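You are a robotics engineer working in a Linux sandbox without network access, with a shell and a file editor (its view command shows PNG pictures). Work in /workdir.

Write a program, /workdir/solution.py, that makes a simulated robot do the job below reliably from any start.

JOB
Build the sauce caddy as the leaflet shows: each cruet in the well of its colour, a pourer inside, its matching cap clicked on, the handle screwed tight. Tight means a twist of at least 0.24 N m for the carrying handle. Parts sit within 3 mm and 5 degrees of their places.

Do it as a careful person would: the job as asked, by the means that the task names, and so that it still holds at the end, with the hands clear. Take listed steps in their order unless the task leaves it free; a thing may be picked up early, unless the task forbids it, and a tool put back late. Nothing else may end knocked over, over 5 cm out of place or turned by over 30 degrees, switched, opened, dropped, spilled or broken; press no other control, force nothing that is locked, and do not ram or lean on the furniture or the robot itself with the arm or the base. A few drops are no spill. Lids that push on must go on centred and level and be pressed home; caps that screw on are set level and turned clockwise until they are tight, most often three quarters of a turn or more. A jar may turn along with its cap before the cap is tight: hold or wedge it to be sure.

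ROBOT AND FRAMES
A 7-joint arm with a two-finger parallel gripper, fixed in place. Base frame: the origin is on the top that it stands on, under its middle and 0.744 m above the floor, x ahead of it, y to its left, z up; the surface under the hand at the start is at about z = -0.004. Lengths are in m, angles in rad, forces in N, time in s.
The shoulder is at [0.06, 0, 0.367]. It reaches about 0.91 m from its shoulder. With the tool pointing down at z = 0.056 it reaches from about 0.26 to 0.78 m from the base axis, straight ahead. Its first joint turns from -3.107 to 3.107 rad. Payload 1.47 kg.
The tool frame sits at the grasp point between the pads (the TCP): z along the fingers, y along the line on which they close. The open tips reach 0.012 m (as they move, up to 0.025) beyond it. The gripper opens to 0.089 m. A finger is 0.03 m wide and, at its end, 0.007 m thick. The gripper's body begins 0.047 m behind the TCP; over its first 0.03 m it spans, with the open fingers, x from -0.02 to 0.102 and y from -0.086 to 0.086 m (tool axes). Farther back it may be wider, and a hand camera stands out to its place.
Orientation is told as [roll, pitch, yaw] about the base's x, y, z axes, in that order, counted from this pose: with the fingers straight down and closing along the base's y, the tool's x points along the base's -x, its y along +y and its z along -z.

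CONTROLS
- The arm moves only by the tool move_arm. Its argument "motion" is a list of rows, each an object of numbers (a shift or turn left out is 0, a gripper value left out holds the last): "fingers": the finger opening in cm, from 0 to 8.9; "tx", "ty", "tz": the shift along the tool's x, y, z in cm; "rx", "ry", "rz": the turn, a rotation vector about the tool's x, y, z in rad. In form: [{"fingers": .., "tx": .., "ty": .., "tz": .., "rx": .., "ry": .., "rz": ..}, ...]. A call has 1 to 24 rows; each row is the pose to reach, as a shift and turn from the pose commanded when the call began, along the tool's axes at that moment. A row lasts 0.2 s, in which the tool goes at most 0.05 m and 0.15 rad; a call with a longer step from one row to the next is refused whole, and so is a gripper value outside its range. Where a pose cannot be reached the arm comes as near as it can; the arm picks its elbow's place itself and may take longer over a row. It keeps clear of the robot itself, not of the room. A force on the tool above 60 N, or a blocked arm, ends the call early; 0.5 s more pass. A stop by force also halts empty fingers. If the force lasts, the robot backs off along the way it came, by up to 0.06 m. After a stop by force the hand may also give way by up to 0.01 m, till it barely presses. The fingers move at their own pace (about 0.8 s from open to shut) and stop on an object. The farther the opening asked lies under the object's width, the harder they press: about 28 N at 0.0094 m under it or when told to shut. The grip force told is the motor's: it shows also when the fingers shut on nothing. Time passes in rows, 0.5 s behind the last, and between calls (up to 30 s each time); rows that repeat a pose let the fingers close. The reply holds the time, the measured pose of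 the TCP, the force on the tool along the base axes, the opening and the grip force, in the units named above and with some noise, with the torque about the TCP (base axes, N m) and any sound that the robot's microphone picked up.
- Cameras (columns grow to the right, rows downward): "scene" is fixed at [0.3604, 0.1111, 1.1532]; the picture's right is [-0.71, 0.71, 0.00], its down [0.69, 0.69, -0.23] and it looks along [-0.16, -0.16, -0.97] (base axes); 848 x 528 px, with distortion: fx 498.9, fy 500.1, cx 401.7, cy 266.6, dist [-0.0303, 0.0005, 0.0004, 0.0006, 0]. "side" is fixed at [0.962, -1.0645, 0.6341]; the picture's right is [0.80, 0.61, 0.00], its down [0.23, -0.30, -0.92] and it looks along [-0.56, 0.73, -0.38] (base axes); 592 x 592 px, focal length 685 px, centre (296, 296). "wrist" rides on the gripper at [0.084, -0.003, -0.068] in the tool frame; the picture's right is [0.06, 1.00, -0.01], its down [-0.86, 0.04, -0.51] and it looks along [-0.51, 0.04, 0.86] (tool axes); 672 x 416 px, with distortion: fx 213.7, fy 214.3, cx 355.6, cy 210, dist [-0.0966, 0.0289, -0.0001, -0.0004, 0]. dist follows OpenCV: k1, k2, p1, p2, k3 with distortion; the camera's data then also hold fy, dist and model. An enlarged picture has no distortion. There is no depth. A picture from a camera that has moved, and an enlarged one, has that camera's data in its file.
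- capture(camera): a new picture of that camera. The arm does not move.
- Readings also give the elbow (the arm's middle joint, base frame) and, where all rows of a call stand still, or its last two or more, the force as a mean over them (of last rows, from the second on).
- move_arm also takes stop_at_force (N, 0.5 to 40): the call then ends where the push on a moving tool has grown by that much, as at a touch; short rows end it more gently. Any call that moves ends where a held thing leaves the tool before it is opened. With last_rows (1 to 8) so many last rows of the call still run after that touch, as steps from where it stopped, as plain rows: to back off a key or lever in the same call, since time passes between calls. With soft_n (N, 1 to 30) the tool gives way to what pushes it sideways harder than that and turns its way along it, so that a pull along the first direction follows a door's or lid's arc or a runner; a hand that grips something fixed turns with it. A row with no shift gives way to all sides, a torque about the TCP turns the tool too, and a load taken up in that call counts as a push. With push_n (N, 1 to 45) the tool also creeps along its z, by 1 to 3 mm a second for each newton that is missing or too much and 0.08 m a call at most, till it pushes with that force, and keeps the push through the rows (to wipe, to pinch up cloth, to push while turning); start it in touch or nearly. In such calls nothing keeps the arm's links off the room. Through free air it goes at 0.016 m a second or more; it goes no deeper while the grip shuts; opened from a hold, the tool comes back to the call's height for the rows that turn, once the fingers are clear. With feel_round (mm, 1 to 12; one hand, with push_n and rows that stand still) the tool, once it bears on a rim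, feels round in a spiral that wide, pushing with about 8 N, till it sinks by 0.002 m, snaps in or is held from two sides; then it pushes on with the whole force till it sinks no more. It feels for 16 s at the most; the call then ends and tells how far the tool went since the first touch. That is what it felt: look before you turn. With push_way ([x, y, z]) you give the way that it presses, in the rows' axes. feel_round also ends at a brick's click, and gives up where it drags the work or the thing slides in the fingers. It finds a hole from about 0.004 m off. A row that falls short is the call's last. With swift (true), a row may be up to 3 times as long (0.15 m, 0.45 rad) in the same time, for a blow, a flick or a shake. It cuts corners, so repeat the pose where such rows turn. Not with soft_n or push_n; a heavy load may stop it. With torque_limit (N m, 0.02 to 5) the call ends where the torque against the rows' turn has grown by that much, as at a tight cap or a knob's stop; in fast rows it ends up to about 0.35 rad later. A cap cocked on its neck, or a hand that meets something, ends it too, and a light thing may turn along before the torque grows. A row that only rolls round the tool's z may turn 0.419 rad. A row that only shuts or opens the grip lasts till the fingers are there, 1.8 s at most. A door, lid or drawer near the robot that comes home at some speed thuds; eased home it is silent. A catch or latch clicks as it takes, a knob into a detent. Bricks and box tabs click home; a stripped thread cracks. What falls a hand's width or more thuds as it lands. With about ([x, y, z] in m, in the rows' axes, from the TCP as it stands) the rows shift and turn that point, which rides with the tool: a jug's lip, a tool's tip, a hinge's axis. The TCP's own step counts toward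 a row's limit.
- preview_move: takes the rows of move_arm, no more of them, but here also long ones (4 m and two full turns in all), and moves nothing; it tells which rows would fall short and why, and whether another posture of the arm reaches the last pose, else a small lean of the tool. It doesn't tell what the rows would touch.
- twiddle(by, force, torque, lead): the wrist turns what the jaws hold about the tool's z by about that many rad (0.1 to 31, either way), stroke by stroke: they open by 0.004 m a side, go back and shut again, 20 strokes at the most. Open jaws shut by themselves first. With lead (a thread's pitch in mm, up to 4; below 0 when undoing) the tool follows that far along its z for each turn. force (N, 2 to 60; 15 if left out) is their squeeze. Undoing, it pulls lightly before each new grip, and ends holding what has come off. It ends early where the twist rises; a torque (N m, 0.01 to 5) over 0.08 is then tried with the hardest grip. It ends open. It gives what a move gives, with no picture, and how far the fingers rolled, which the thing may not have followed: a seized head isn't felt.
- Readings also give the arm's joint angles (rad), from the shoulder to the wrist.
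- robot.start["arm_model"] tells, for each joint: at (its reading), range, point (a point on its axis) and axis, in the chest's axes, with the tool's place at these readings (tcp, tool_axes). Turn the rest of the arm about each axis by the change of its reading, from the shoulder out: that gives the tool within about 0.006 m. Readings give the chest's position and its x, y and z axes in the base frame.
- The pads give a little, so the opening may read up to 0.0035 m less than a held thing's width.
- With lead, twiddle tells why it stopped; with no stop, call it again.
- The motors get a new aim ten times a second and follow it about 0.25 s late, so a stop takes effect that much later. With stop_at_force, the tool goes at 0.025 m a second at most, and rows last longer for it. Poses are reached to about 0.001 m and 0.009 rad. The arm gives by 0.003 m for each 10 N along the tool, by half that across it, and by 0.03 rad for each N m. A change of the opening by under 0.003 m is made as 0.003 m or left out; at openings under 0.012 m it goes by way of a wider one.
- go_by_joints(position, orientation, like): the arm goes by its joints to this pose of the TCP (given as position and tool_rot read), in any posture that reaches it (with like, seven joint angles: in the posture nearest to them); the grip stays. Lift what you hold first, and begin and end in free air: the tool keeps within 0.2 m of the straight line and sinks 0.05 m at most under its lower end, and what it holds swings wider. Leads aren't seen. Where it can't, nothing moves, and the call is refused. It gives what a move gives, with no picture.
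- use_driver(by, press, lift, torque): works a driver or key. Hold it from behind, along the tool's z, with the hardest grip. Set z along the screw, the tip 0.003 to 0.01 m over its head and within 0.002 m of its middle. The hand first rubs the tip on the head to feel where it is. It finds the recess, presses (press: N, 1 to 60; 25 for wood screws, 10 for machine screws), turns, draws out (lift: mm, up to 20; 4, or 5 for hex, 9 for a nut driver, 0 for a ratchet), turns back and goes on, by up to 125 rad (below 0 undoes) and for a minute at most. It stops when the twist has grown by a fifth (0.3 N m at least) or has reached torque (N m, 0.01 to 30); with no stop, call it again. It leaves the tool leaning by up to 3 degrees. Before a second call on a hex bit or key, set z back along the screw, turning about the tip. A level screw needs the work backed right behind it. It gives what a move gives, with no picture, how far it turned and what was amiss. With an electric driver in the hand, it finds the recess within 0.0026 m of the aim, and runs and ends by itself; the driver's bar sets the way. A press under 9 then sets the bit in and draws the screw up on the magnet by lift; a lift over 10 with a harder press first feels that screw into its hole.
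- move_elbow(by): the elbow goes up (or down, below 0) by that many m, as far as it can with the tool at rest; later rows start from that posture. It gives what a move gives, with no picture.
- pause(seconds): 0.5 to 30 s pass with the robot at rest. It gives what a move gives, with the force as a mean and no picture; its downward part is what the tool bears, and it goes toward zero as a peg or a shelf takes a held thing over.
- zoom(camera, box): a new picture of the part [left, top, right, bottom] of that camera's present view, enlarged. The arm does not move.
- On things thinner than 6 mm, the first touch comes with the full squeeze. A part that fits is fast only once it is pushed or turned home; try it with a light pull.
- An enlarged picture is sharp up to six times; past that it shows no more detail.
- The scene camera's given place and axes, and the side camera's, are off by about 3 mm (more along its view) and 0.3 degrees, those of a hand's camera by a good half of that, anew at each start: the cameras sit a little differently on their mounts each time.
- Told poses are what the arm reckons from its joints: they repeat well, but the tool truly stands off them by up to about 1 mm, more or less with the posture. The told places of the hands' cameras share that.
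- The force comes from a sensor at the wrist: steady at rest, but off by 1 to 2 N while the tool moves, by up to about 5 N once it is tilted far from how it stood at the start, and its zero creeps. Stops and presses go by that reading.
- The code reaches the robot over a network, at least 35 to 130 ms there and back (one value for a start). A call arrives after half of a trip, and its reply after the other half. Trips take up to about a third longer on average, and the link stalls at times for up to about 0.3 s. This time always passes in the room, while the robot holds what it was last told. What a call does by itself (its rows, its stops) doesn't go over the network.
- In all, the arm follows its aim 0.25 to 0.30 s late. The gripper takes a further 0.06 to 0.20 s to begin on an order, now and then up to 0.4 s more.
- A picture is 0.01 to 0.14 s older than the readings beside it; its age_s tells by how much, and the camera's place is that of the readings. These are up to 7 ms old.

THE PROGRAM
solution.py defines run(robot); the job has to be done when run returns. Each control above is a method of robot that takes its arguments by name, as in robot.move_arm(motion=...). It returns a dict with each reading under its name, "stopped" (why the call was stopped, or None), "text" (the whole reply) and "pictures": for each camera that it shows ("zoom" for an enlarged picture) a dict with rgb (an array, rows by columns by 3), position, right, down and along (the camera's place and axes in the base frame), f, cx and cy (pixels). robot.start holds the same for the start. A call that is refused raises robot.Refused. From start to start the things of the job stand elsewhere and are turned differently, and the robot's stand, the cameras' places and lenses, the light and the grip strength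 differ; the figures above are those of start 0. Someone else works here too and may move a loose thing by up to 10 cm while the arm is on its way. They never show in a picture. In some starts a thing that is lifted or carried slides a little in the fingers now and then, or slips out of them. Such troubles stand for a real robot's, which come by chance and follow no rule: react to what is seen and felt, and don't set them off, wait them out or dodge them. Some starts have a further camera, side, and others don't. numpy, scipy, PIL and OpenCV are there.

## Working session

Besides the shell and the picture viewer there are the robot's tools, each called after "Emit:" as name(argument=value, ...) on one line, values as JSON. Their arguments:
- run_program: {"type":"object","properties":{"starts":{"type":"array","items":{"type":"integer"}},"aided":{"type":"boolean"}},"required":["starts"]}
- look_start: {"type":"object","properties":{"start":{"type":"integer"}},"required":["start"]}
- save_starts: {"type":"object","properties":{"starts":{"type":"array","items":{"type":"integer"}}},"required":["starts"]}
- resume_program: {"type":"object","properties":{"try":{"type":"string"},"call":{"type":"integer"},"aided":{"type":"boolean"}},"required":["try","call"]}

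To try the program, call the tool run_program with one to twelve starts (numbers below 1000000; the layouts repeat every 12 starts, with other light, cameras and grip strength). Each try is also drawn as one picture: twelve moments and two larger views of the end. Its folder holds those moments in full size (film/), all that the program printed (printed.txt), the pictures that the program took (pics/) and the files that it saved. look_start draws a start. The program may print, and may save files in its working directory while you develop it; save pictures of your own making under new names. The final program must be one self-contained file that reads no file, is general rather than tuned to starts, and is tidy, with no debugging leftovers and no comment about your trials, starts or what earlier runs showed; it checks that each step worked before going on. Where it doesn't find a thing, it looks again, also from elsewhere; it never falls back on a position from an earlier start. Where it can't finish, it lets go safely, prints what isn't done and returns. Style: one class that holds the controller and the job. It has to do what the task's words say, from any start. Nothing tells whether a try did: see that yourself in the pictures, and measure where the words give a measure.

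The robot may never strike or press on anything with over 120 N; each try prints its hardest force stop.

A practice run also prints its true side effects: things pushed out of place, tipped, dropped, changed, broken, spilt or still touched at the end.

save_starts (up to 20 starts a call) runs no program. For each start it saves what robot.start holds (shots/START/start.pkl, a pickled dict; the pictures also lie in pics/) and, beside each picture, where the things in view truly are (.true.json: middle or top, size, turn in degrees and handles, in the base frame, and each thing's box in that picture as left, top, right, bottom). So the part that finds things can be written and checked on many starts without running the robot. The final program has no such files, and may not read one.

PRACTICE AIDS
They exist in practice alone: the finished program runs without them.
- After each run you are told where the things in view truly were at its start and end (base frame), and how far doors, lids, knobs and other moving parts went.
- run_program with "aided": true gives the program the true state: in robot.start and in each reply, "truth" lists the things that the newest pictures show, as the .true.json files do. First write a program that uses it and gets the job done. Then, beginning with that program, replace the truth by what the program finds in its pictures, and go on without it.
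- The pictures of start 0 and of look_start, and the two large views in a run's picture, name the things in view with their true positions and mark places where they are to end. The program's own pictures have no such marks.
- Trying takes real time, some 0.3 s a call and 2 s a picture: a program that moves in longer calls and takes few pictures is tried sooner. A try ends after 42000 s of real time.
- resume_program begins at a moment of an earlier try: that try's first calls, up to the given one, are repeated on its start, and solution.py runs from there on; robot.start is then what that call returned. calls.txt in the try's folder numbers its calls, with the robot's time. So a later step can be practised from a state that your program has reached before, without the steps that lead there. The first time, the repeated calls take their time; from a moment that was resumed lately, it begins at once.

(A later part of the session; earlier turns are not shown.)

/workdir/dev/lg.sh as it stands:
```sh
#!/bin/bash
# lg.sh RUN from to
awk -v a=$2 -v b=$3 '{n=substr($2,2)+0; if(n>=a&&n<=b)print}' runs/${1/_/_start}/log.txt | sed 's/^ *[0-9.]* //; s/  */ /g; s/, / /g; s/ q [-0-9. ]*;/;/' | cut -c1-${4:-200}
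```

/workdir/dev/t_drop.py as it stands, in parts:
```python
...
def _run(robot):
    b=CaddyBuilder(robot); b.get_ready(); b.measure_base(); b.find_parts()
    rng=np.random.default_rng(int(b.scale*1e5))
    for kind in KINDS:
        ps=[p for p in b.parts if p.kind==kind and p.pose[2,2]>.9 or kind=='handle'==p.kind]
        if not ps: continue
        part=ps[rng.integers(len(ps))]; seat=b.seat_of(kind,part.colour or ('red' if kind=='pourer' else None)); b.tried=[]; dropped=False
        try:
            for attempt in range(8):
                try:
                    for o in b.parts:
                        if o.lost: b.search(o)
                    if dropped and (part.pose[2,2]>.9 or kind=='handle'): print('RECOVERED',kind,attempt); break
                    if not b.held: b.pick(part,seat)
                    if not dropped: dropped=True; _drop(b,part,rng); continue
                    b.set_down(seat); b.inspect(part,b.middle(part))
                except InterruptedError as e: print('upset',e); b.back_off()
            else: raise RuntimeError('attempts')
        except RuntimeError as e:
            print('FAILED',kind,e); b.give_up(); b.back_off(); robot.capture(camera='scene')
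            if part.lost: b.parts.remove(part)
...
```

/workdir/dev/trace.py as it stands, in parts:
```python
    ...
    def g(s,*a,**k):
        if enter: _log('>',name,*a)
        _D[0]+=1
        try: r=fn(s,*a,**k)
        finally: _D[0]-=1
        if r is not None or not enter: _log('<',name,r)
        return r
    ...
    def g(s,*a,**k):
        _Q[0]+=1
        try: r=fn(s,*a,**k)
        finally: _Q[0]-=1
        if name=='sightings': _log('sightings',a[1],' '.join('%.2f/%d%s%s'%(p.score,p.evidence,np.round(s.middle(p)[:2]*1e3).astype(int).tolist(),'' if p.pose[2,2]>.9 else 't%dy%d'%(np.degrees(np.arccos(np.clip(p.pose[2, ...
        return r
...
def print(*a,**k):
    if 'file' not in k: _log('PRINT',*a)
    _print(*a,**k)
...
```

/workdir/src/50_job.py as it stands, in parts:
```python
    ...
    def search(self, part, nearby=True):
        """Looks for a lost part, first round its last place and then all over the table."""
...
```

```bash
cd /workdir && sed -i "s/; robot.capture(camera='scene')$//" dev/t_drop.py && cat > dev/ov.sh <<'P'
#!/bin/bash
# ov.sh RUN [from to]: outline
awk -v a=${2:-0} -v b=${3:-99999} '{n=substr($2,2)+0; if(n>=a&&n<=b)print}' /workdir/runs/${1/_/_start}/log.txt | awk '/> inspect/{q=1} /< inspect/{q=0} !(q&&/POSE/)' | grep "PRINT\|sightings\|> search\|> install\|> pick\|> set_down\|POSE\|< inspect\|END\|CRASH\|> nudge" | sed 's/^ *[0-9.]* //; s/  */ /g; s/, / /g' | cut -c1-${4:-150}
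P
chmod +x dev/ov.sh; dev/ov.sh 017_123 55; echo; dev/ov.sh 017_120 50; echo;  dev/ov.sh 017_131 62; grep -c leant runs/017*/log.txt; grep -c go_by_j runs/017*/log.txt; dev/st.sh 017 | grep elbow
```

```text
#69 PRINT dropped cap [0.322 -0.129 0.018]
#69 > search cap/yellow@[321.9 -129.4 0.1]
#83 sightings cap 0.78/53[443 24] 0.64/81[201 -145]t89y-158 0.64/25[442 24]t180y26 0.39/-7[300 -226] 0.38/-16[200 -145]t89y110 0.38/-22[202 -145] 0.31
#106 sightings cap 0.67/280[202 -147]t90y19 0.61/219[201 -146]t89y-159 0.32/-100[202 -147]t89y-70
#106 < inspect True
#106 > pick cap/yellow@[184.9 -152.5 17.1] ax[0.94 0.34 0.0] P[-0.05 0.036 0.092 -0.319 3.142]
#106 POSE None cost inf None
#106 PRINT FAILED cap the cap is out of reach
#108 CRASH Traceback (most recent call last): | File "solution.py" line 1492 in _run | if not b.held: b.pick(part,seat) | ~~~~~~^^^^^^^^^^^ | File "so
#108 PRINT ion.from_euler('xyz',r['tool_rot']).as_rotvec())@FINGERS_DOWN | ~^^^^^^^^^^^^ | KeyError: 'position' | 
#108 END real 271 cpu 84 MB 275

#58 sightings sleeve 0.70/72[201 -97] 0.43/-1[340 -178] 0.40/0[648 523] 0.39/-9[239 309] 0.35/-70[432 164] 0.34/-47[363 -122] 0.30/-14[518 197]
#58 sightings cruet 0.70/171[367 -125] 0.67/80[78 301] 0.64/145[433 156] 0.62/124[186 404] 0.61/92[194 231] 0.29/-34[539 169]
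#58 sightings guard 0.89/781[552 -84] 0.42/-137[279 103] 0.42/23[615 -163] 0.41/-51[454 -57] 0.41/14[496 -168] 0.39/-27[550 18] 0.37/-238[282 94] 0.30
#58 sightings handle 0.55/131[410 -50]t87y-147 0.41/0[902 180]t87y-175 0.40/0[789 -294]t87y44
#58 sightings pourer 0.82/152[144 355] 0.73/169[239 313] 0.63/61[341 -180] 0.59/41[461 -283] 0.58/21[210 -296] 0.37/-60[360 -117] 0.34/-142[428 170] 0
#58 sightings cap 0.85/133[286 -104] 0.80/101[179 -148] 0.80/88[418 -191] 0.69/51[76 399] 0.65/78[466 -161] 0.40/0[54 300] 0.39/-1[525 475] 0.39/-55[4
#58 > pick cap/white@[417.7 -191.1 -4.1] P[0.063 0.0 0.093 -3.142 3.142]
#59 POSE P[0.418 -0.191 0.035 2.7 0.0] cost 1.2186 1.2186
#75 PRINT dropped cap [0.337 -0.073 0.014]
#75 > search cap/white@[337.0 -73.0 -4.1]
#89 sightings cap 0.75/69[286 -103] 0.74/116[287 -103]t180y24 0.67/75[465 -159]t180y-154 0.64/42[466 -161] 0.49/10[178 -146]t180y129 0.38/-5[524 -23]t
#107 sightings cap 0.82/124[286 -103] 0.77/183[287 -103]t180y24 0.68/111[465 -159]t180y-111 0.64/59[466 -160] 0.64/58[178 -146]t180y31 0.62/16[177 -14
#124 sightings cap 0.30/-141[700 -300]t89y91 0.29/-148[697 -311]t89y-141
#124 < inspect False
#142 sightings cap 0.78/88[285 -102]t180y-83 0.74/69[465 -159] 0.72/21[285 -102] 0.66/82[463 -159]t180y-53 0.46/10[176 -146]t180y-8 0.45/4[375 -65]t89
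#159 sightings cap 0.65/19[179 -149]t180y11 0.62/15[466 -162] 0.61/13[178 -149]t89y-1 0.61/132[518 -25]t90y176 0.60/21[466 -162]t180y136 0.59/51[519 -
#182 sightings cap 0.76/22[290 -100] 0.73/19[181 -144] 0.70/33[76 399] 0.67/21[289 -99]t180y140 0.67/19[181 -142]t180y123 0.59/11[181 -143]t89y91 0.57
#182 PRINT FAILED cap the cap was not found
#184 CRASH Traceback (most recent call last): | File "solution.py" line 1490 in _run | if o.lost: b.search(o) | ~~~~~~~~^^^ | File "solution.py" line 
#184 PRINT ion.from_euler('xyz',r['tool_rot']).as_rotvec())@FINGERS_DOWN | ~^^^^^^^^^^^^ | KeyError: 'position' | 
#184 END real 453 cpu 159 MB 275

#71 PRINT dropped cap [0.425 -0.252 0.006]
#71 > search cap/green@[424.6 -252.3 -9.4]
#84 sightings cap 0.78/76[538 -203] 0.75/85[538 -203]t180y146 0.68/44[311 -276]t180y14 0.56/9[310 -276] 0.39/-11[346 -356] 0.38/-4[567 -383]
#99 sightings cap 0.76/80[539 -204] 0.76/19[547 82] 0.75/114[538 -204]t180y-43 0.72/23[546 81]t180y-50 0.61/21[311 -276]t180y-19 0.60/12[546 81]t89y-1
#118 sightings cap 0.66/235[570 -384]t89y104 0.50/49[570 -385]t90y-164 0.49/22[571 -384]t89y15 0.40/-20[571 -384]
#118 < inspect True
#118 > pick cap/green@[574.1 -399.3 5.5] ax[-0.26 0.97 0.0] P[0.017 -0.051 0.08 0.866 3.142]
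#119 POSE P[0.565 -0.367 0.022 -2.458 -0.45] cost 17.4325 17.4325
#128 > set_down P[0.017 -0.051 0.08 0.866 3.142]
#129 POSE P[0.411 -0.211 0.031 1.074 0.846] cost 3.4359 3.4359
#162 sightings cap 0.87/428[410 -216] 0.64/368[411 -216]t180y-46 0.35/-74[408 -219]t89y-38
#162 < inspect True
#162 PRINT RECOVERED cap 2
#162 > pick pourer/None@[226.8 287.6 -9.4] P[-0.043 -0.032 0.078 0.296 3.142]
#163 POSE P[0.227 0.288 0.022 0.75 0.0] cost 0.545 0.545
#180 PRINT dropped pourer [0.421 -0.279 0.004]
#180 > search pourer/None@[421.5 -279.1 -9.4]
#192 sightings pourer 0.70/84[429 -285] 0.61/51[404 -152] 0.39/-12[426 -376]t128y-131 0.38/-3[619 -265]t128y-10 0.37/-12[460 -155]t128y114 0.36/-4[403
#207 sightings pourer 0.70/173[429 -285] 0.67/70[404 -151] 0.57/52[625 -265] 0.52/11[672 -522]t90y-124 0.51/9[532 -209]t128y-27 0.44/1[426 -376]t127y-
#227 sightings pourer 0.72/252[425 -375]t128y-165 0.41/-17[427 -375] 0.36/-66[427 -375]t67y7 0.33/-108[425 -376]t67y-151 0.28/-63[402 -397]t90y-29
#227 < inspect True
#227 > pick pourer/None@[435.4 -372.8 9.3] ax[-0.76 -0.2 -0.62] P[-0.043 -0.032 0.078 0.296 3.142]
#228 POSE P[0.422 -0.376 0.018 -1.056 0.0] cost 28.5679 28.5679
#237 > set_down P[-0.043 -0.032 0.078 0.296 3.142]
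#237 POSE None cost inf None
#237 PRINT FAILED pourer there is no room to set the pourer down
#238 > set_down
#238 POSE None cost inf None
#242 CRASH Traceback (most recent call last): | File "solution.py" line 1494 in _run | b.set_down(seat); b.inspect(part,b.middle(part)) | ~~~~~~~~~~^^
#242 PRINT ion.from_euler('xyz',r['tool_rot']).as_rotvec())@FINGERS_DOWN | ~^^^^^^^^^^^^ | KeyError: 'position' | 
#242 END real 494 cpu 176 MB 282
runs/017_start120/log.txt:0
runs/017_start123/log.txt:0
runs/017_start124/log.txt:2
runs/017_start131/log.txt:0
runs/017_start120/log.txt:34
runs/017_start123/log.txt:16
runs/017_start124/log.txt:86
runs/017_start131/log.txt:29
elbow y (wall)  494 med -0.08 max 0.14 017_124#1
```

```bash
cd /workdir && cat dev/v.py; dev/lg.sh 017_123 84 106 130 | grep -v go_by | head -30;  grep -B3 "PRINT upset" runs/017_start124/log.txt | grep -v "^--" | sed 's/^ *[0-9.]* //; s/  */ /g; s/, / /g' | cut -c1-250 | awk 'NR<=8 || (NR>12&&NR<=20)'; grep leant runs/017_start124/log.txt | sed 's/^ *[0-9.]* //; s/  */ /g; s/, / /g' | cut -c1-300
```

```text
import sys,os; os.environ['OMP_NUM_THREADS']='1'; sys.path.insert(0,'/workdir/dev')
from common import *
exec(open('/workdir/dev/clean.py').read())
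np.set_printoptions(precision=3,suppress=True,linewidth=200)
_C={}
def views(run):
    if run not in _C: _C[run]=pickle.load(open(glob.glob(f'/workdir/runs/{run.replace("_","_start")}/views.pkl')[0],'rb'))
    return _C[run]
def state(run,n):
    d=views(run)[n]; b=CaddyBuilder.__new__(CaddyBuilder); b.tool=d['tool']; b.gap=d['gap']; b.mount_fix=d['fix']; b.scale=d['scale']; b.table=d['table']; b.held=None
    b.parts=[]
    for k,c,P,h,seat in d['parts']:
        b.parts.append(SimpleNamespace(kind=k,colour=c,pose=P,seat=seat))
        if h: b.held=b.parts[-1]; b.grip=np.linalg.inv(b.tool)@P
    b.base=b.parts[0] if b.parts else None; b.log=lambda *a:None
    v=b.view_of(dict(d,rgb=cv2.imdecode(d['rgb'],1))); v.fits=d['fits']; v.n=n
    return b,v
def overlay(b,v,parts,z=1.5,others=()):
    im=cv2.resize(v.rgb[:,:,::-1].astype(np.uint8),None,fx=z,fy=z,interpolation=cv2.INTER_CUBIC)
    for p in parts:
        P,W,_=b.edges_seen(v,p,others)
        for u in (b.project(v,b.apply(p.pose,P))+.5)*z-.5: cv2.circle(im,(int(u[0]*16),int(u[1]*16)),10,(255,0,255),-1,cv2.LINE_AA,4)
    return im
def grid(ims,cols,out='/tmp/v.png'):
    while len(ims)%cols: ims.append(ims[0]*0)
    cv2.imwrite(out,np.vstack([np.hstack(ims[i:i+cols]) for i in range(0,len(ims),cols)]))
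if __name__=='__main__':
    ims=[]; A=[(a.split(':')[0],n) for a in sys.argv[1:] for n in a.split(':')[1].split(',')]
    z=1.4 if len(A)==1 else 1 if len(A)<5 else .7
    for run,n in A:
        b,v=state(run,int(n.rstrip('r')))
        im=overlay(b,v,[] if n[-1]=='r' else [SimpleNamespace(kind=f[0],pose=f[2]) for f in v.fits],z)
        cv2.putText(im,f'{run}:{n} '+' '.join('%.2f'%f[3] for f in v.fits),(5,18),0,.55,(0,255,255),2); ims.append(im)
    grid(ims,1 if len(A)==1 else 2 if len(A)<5 else 3)
#84 POSE P[0.197 -0.174 0.113 -2.354 0.3] cost 2.5965 2.5965
#85 . m5 P[0.196 -0.174 0.121 -2.358 0.302] g88.7 F [-0.3 -0.5 -0.4] Mz 0.00; 
#87 . m1 P[0.197 -0.173 0.113 -2.354 0.3] g88.7 F [-0.5 -0.3 0.1] Mz -0.01; 
#89 POSE P[0.227 -0.159 0.113 -0.262 -0.3] cost 2.3452 2.3452
#90 . m1 P[0.197 -0.174 0.12 -2.352 0.3] g88.7 F [-0.1 -0.6 -0.3] Mz 0.01; 
#91 . m8 P[0.231 -0.188 0.121 -1.307 0.002] g88.7 F [0.1 -0.3 -0.2] Mz -0.01; 
#92 . m8 P[0.228 -0.159 0.121 -0.26 -0.298] g88.7 F [-0.1 -0.7 -0.3] Mz 0.00; 
#94 . m1 P[0.227 -0.159 0.113 -0.262 -0.298] g88.7 F [0.1 -0.4 -0.4] Mz 0.03; 
#96 POSE P[0.208 -0.185 0.151 0.501 -0.3] cost 2.7395 2.7395
#97 . m1 P[0.227 -0.159 0.121 -0.262 -0.297] g88.7 F [-0.1 -0.2 -0.5] Mz 0.02; 
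#98 . m8 P[0.207 -0.186 0.152 0.505 -0.302] g88.7 F [0.2 -0.1 -0.2] Mz 0.03; 
#100 POSE P[0.23 -0.142 0.113 2.354 0.3] cost 2.5956 2.5956
#101 . m7 P[0.24 -0.186 0.136 1.425 0.004] g88.7 F [0.2 0.2 0.2] Mz -0.01; 
#103 . m7 P[0.23 -0.142 0.121 2.355 0.298] g88.7 F [0.0 -0.3 -0.1] Mz 0.01; 
#105 . m1 P[0.23 -0.142 0.113 2.353 0.298] g88.7 F [-0.3 -0.1 -0.2] Mz 0.03; 
#106 sightings cap 0.67/280[202 -147]t90y19 0.61/219[201 -146]t89y-159 0.32/-100[202 -147]t89y-70
#106 fit view29 cap 0.63 shown 0.94 d [-0.9 0.5 -0.0] rot [-0.0 0.0 0.018]
#106 fit view30 cap 0.58 shown 1.00 d [-0.7 -0.5 -0.0] rot [-0.0 0.0 -0.001]
#106 fit view31 cap 0.62 shown 1.00 d [-1.0 -0.5 -0.0] rot [-0.0 0.0 -0.008]
#106 fit view32 cap 0.62 shown 1.00 d [-0.7 0.5 -0.0] rot [-0.0 0.0 0.017]
#106 fit view29 cap 0.62 shown 0.94 d [1.0 0.4 -0.0] rot [-0.0 0.0 -0.001]
#106 fit view30 cap 0.81 shown 1.00 d [1.6 0.2 0.0] rot [-0.0 0.0 -0.02]
#106 fit view31 cap 0.66 shown 1.00 d [0.7 0.0 -0.0] rot [-0.0 0.0 -0.014]
#106 fit view32 cap 0.62 shown 1.00 d [1.2 0.5 -0.0] rot [-0.0 0.0 -0.002]
#106 fit view29 cap 0.36 shown 0.93 d [-1.5 1.9 0.0] rot [-0.0 -0.0 0.004]
#106 fit view30 cap 0.20 shown 1.00 d [-0.0 -0.0 -0.0] rot [-0.0 -0.0 -0.003]
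#106 fit view31 cap 0.17 shown 1.00 d [-1.2 1.2 0.0] rot [-0.0 -0.0 -0.025]
#106 fit view32 cap 0.32 shown 0.99 d [-1.0 2.8 -0.0] rot [-0.0 -0.0 -0.001]
#106 < inspect True
#106 > pick cap/yellow@[184.9 -152.5 17.1] ax[0.94 0.34 0.0] P[-0.05 0.036 0.092 -0.319 3.142]
#242 confirm view61 pourer 0.79 shown 1.00 d [0.0 0.2 0.3] yaw 0.003
#243 . m4 {'stop_at_force': 8} P[0.227 -0.646 0.029 -2.442 -0.203] g42.0 F [-0.3 0.2 1.8] Mz 0.02 q -1.4 1.0 0.2 1.4 -0.5 0.6 -2.1 ; STOP stopped in row 4: the force
#244 . m3 P[0.226 -0.646 0.029 -2.442 -0.204] g42.0 F [-0.6 -0.3 2.9] Mz 0.00 q -1.4 1.0 0.2 1.4 -0.5 0.6 -2.1 ; 
#244 PRINT upset the hand did not get where it was sent
#251 confirm view63 pourer 0.80 shown 1.00 d [0.0 0.4 0.0] yaw 0.002
#252 . m4 {'stop_at_force': 8} P[0.226 -0.647 0.029 -2.448 -0.208] g41.6 F [-0.9 0.7 2.4] Mz 0.00 q -1.4 1.0 0.2 1.4 -0.5 0.6 -2.1 ; STOP stopped in row 4: the force
#253 . m3 P[0.226 -0.645 0.028 -2.446 -0.208] g42.0 F [-0.3 0.0 3.2] Mz 0.00 q -1.4 1.0 0.2 1.4 -0.5 0.6 -2.1 ; 
#253 PRINT upset the hand did not get where it was sent
#646 . go_by_joints P[0.132 -0.478 0.24 -0.753 0.0] g88.4 F [0.5 0.5 0.7] Mz 0.00 q -2.1 1.3 1.6 1.5 1.8 -1.7 -3.1 ; 
#648 . m7 P[0.132 -0.477 0.24 -0.753 0.0] g88.4 F [0.2 0.4 0.7] Mz 0.00 q -2.1 1.3 1.6 1.5 1.8 -1.7 -3.1 ; out of reach approached as far as the arm can: row 1 (row 1: joint 6 7 at its end (1 is at the shoulder); short by 0.001 m and 0.122 rad)
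#649 . m1 P[0.133 -0.478 0.24 -0.75 0.0] g88.4 F [0.2 0.6 0.6] Mz 0.00 q -2.1 1.3 1.6 1.5 1.8 -1.7 -3.1 ; 
#649 PRINT upset the hand did not get where it was sent
#650 > search cap/yellow@[131.8 -464.4 -9.7]
#651 . m7 P[0.132 -0.478 0.24 -0.753 0.0] g88.4 F [0.4 0.6 0.5] Mz 0.01 q -2.1 1.3 1.6 1.5 1.8 -1.7 -3.1 ; out of reach approached as far as the arm can: row 1 (row 1: joint 6 7 at its end (1 is at the shoulder); short by 0.001 m and 0.122 rad)
#652 . m1 P[0.132 -0.478 0.24 -0.753 0.0] g88.4 F [0.5 0.7 0.3] Mz 0.01 q -2.1 1.3 1.6 1.5 1.8 -1.7 -3.1 ; 
#652 PRINT upset the hand did not get where it was sent
#571 . m11 {'stop_at_force': 4} P[0.078 -0.312 0.043 1.689 1.066] g43.2 F [-0.6 1.4 0.7] Mz 0.19 q -0.9 1.2 -0.0 1.7 2.4 -1.2 -0.1 ; STOP the forearm leant on something up to 28 N | stopped in row 9: the force
#572 . m1 P[0.078 -0.312 0.043 1.688 1.066] g68.0 F [-0.4 1.3 1.6] Mz 0.17 q -0.9 1.2 -0.0 1.7 2.4 -1.2 -0.1 ; the forearm leant on something up to 7 N
```

```bash
cd /workdir && awk '{n=substr($2,2)+0; if(n>=545&&n<=590)print}' runs/017_start124/log.txt | grep -v "fit view" | sed 's/^ *[0-9.]* //; s/  */ /g; s/, / /g; s/ g[0-9.]* F.*Mz [-0-9.]*//' | cut -c1-130 | head -42; python3 dev/v.py 017_124:61,60r 017_123:30,31
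```

```text
#545 preview (row 7: joint 6 7 at its end (1 is at the shoulder); short by 0.004 m and 0.157 rad; another posture of the arm reach
#546 preview (row 6: joint 7 at its end (1 is at the shoulder); short by 0.001 m and 0.07 rad; another posture of the arm reaches 
#547 preview (row 6: joint 6 7 at its end (1 is at the shoulder); short by 0.003 m and 0.052 rad; another posture of the arm reach
#548 preview (row 6: joint 7 at its end (1 is at the shoulder); short by 0.003 m and 0.087 rad; another posture of the arm reaches
#548 POSE None cost 1.4097 None
#548 sightings cruet 0.59/176[65 -315]t90y-54
#548 < inspect True
#548 > pick cruet/green@[42.7 -283.0 12.1] ax[0.57 -0.82 -0.0] P[-0.049 -0.035 0.019 0.314 3.142]
#549 POSE P[0.069 -0.32 0.021 -0.585 -0.2] cost 15.5708 15.5708
#550 . m2 P[0.08 -0.337 0.118 -0.558 -0.205] q -2.2 0.8 1.0 2.1 2.3 -1.0 -2.8 ; 
#551 . go_by_joints P[0.081 -0.337 0.118 -0.557 -0.203] q -2.2 0.8 1.0 2.1 2.3 -1.0 -2.8 ; 
#552 confirm view119 cruet 0.68 shown 0.96 d [0.0 0.4 -0.4] yaw -0.003
#553 . m3 {'stop_at_force': 8} P[0.075 -0.327 0.067 -0.567 -0.206] q -2.1 0.9 0.9 2.1 2.2 -0.9 -2.7 ; 
#554 confirm view120 cruet 0.68 shown 0.88 d [-0.4 0.2 -0.1] yaw 0.001
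#555 . m5 {'stop_at_force': 8} P[0.068 -0.319 0.02 -0.586 -0.209] q -2.0 1.0 0.8 2.1 2.1 -0.8 -2.7 ; 
#556 . m1 P[0.067 -0.32 0.02 -0.59 -0.209] q -2.0 1.0 0.8 2.1 2.1 -0.8 -2.7 ; 
#557 . m3 P[0.068 -0.32 0.04 -0.578 -0.213] q -2.1 0.9 0.8 2.1 2.1 -0.9 -2.7 ; 
#558 . m3 P[0.077 -0.334 0.119 -0.552 -0.213] q -2.2 0.8 1.0 2.1 2.3 -1.0 -2.8 ; 
#559 > set_down P[-0.049 -0.035 0.019 0.314 3.142]
#560 POSE P[0.073 -0.31 0.041 1.669 1.082] cost 5.2729 5.2729
#561 . m1 P[0.078 -0.333 0.154 -0.55 -0.211] q -2.2 0.7 1.1 2.1 2.3 -1.1 -2.9 ; 
#562 . m8 P[0.075 -0.324 0.154 0.385 0.049] q -2.3 0.4 1.0 2.3 2.5 -0.7 -2.1 ; 
#563 . go_by_joints P[0.074 -0.324 0.154 0.382 0.047] q -2.1 0.3 0.7 2.3 2.8 -0.6 -2.3 ; 
#564 . go_by_joints P[0.075 -0.325 0.153 0.384 0.045] q -1.8 0.3 0.3 2.3 2.9 -0.6 -2.5 ; 
#565 . go_by_joints P[0.075 -0.325 0.153 0.384 0.045] q -1.8 0.3 0.3 2.3 2.9 -0.6 -2.5 ; 
#566 . m7 P[0.074 -0.316 0.154 1.178 0.351] q -1.2 0.3 0.1 2.4 2.4 -0.6 -1.0 ; 
#567 . m7 P[0.073 -0.31 0.153 1.676 1.08] q -0.9 0.9 -0.0 2.0 2.4 -1.3 -0.3 ; 
#568 . m2 P[0.072 -0.31 0.1 1.663 1.082] q -0.9 1.0 -0.0 1.9 2.4 -1.2 -0.2 ; 
#570 . m3 {'stop_at_force': 6} P[0.073 -0.31 0.055 1.667 1.082] q -0.9 1.2 -0.0 1.8 2.4 -1.2 -0.2 ; 
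#571 . m11 {'stop_at_force': 4} P[0.078 -0.312 0.043 1.689 1.066] q -0.9 1.2 -0.0 1.7 2.4 -1.2 -0.1 ; STOP the forearm leant on so
#572 . m1 P[0.078 -0.312 0.043 1.688 1.066] q -0.9 1.2 -0.0 1.7 2.4 -1.2 -0.1 ; the forearm leant on something up to 7 N
#573 . m4 P[0.113 -0.314 0.112 1.796 1.065] q -0.9 1.0 0.0 1.8 2.4 -1.3 -0.2 ; 
#573 > inspect cruet/green@[71.1 -311.3 -9.7] [0.0711 -0.3113 0.0297]
#574 POSE P[0.071 -0.311 0.17 1.8 0.0] cost 1.8171 1.8171
#575 . m9 P[0.071 -0.311 0.17 1.798 0.005] q -1.7 0.2 0.2 2.3 3.0 -0.7 -1.2 ; 
#577 POSE P[0.071 -0.311 0.13 0.9 0.0] cost 1.4451 1.4451
#578 . m7 P[0.071 -0.311 0.129 0.905 -0.004] q -2.0 0.4 0.5 2.3 2.8 -0.6 -1.9 ; 
#579 . go_by_joints P[0.071 -0.311 0.129 0.907 -0.004] q -1.7 0.3 0.3 2.3 3.0 -0.6 -2.1 ; 
#580 . go_by_joints P[0.071 -0.311 0.129 0.907 -0.004] q -1.7 0.3 0.3 2.3 3.0 -0.6 -2.1 ; 
#582 POSE P[0.071 -0.311 0.13 -1.2 0.0] cost 1.4487 1.4487
#583 . m9 P[0.071 -0.31 0.129 -0.208 -0.003] q -2.3 0.5 0.9 2.3 2.5 -0.6 -2.7 ; 
#584 . go_by_joints P[0.071 -0.31 0.129 -0.208 -0.003] q -2.3 0.5 1.0 2.3 2.5 -0.6 -2.6 ; 
```

View /tmp/v.png

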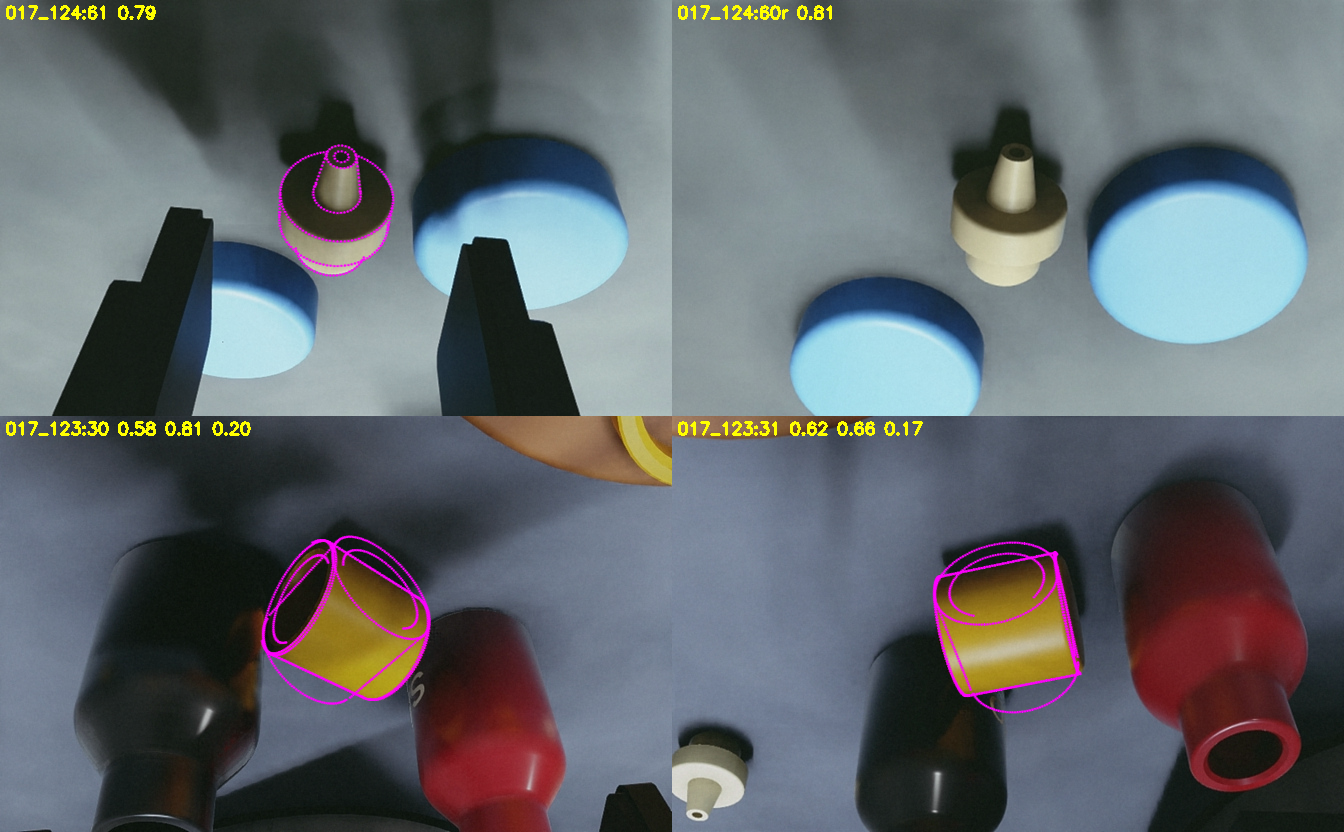

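```bash
cd /workdir && cat > dev/flip.py <<'P'
import re,sys,glob
for f in sorted(glob.glob(f'/workdir/runs/{sys.argv[1]}*/log.txt')):
    L=[l for l in open(f) if ' q ' in l]; was=False
    for i,l in enumerate(L):
        q=list(map(float,re.search(r' q ([-\d. ]+) ;',l)[1].split())); bad=abs(q[4])>1.9 or abs(q[2])>1.4 and len(sys.argv)>2
        if bad and not was:
            print(f.split('/')[3])
            for m in L[i-4:i+2]: print('  ',re.sub(r' g[0-9.]* F.*Mz [-0-9.]*','',re.sub(' +',' ',m)).replace(', ',' ')[6:125].strip())
        was=bad or was and (abs(q[4])>1 or abs(q[2])>.5)
P
python3 dev/flip.py 017 x; python3 dev/flip.py 015 | head -30
```

```text
017_start124
   #480 . m6 P[0.018 -0.41 0.13 -1.335 0.002] q -2.0 0.2 0.4 2.5 -0.2 0.5 -1.2 ;
   #481 . go_by_joints P[0.019 -0.41 0.13 -1.335 0.002] q -1.8 0.2 0.1 2.5 -0.0 0.5 -1.3 ;
   #482 . m5 P[0.019 -0.411 0.13 -1.949 0.0] q -1.9 0.2 0.2 2.5 -0.1 0.5 -1.9 ;
   #485 . m8 P[0.005 -0.359 0.12 -1.035 0.211] q -1.9 0.1 0.2 2.7 0.6 0.3 -1.6 ;
   #486 . m7 P[-0.003 -0.329 0.114 -0.446 0.801] q -2.1 0.1 0.1 2.9 2.3 0.6 -2.9 ;
   #487 . m1 P[-0.003 -0.328 0.089 -0.45 0.799] q -2.1 0.2 0.1 2.8 2.4 0.7 -3.0 ;
015_start120
   #240 . m24 P[0.321 -0.019 0.154 0.746 -0.023] q -0.2 -0.3 0.1 3.0 0.1 0.5 0.7 ;
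   #241 . m14 P[0.343 -0.091 0.156 2.274 -0.352] q -0.3 -0.3 -0.0 3.0 0.8 0.4 1.4 ;
   #242 . m1 P[0.343 -0.09 0.119 2.276 -0.354] q -0.2 -0.1 -0.1 2.9 1.3 0.3 1.1 ;
   #244 . m3 {'stop_at_force': 8} P[0.36 -0.079 0.066 2.326 -0.34] q -0.1 0.2 -0.1 2.7 1.8 0.3 0.6 ;
   #246 . m5 {'stop_at_force': 8} P[0.373 -0.071 0.026 2.361 -0.352] q -0.1 0.4 -0.1 2.6 2.0 0.3 0.4 ;
   #247 . m1 P[0.373 -0.072 0.026 2.359 -0.352] q -0.1 0.4 -0.1 2.6 2.0 0.3 0.4 ;
015_start126
   #225 . m5 P[0.106 -0.318 0.11 0.812 -0.007] q -0.6 0.1 -0.8 2.8 0.1 0.3 0.7 ;
   #227 . m24 P[0.128 -0.29 0.116 -2.135 -0.295] q -0.7 -0.1 -0.6 2.9 -1.1 0.3 -1.1 ;
   #228 . m1 P[0.13 -0.287 0.117 -2.245 -0.353] q -0.7 -0.1 -0.6 2.9 -1.3 0.3 -1.0 ;
   #230 . m3 {'stop_at_force': 8} P[0.114 -0.302 0.061 -2.313 -0.342] q -0.8 0.3 -0.6 2.7 -1.9 0.1 -0.4 ;
   #232 . m4 {'stop_at_force': 8} P[0.106 -0.311 0.023 -2.352 -0.352] q -1.0 0.5 -0.4 2.5 -2.2 0.1 -0.1 ;
   #233 . m1 P[0.106 -0.311 0.023 -2.352 -0.351] q -1.0 0.5 -0.4 2.5 -2.2 0.1 -0.1 ;
015_start131
   #212 . m24 P[0.371 -0.153 0.3 0.407 -0.004] q -0.5 -0.4 0.1 2.5 0.0 1.0 0.4 ;
   #213 . m22 P[0.31 -0.337 0.299 2.725 -0.352] q -1.1 -0.3 0.1 2.6 0.3 0.6 2.4 ;
   #214 . m5 P[0.309 -0.337 0.116 2.72 -0.353] q -1.0 0.2 0.2 2.5 1.2 0.1 1.6 ;
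   #216 . m4 {'stop_at_force': 8} P[0.327 -0.346 0.056 2.75 -0.342] q -1.1 0.5 0.3 2.3 1.8 -0.0 1.0 ;
   #218 . m4 {'stop_at_force': 8} P[0.337 -0.354 0.022 2.758 -0.34] q -0.9 0.6 0.1 2.2 2.0 0.0 0.9 ;
   #219 . m1 P[0.337 -0.354 0.022 2.757 -0.34] q -0.9 0.6 0.1 2.2 2.0 0.0 0.9 ;
```

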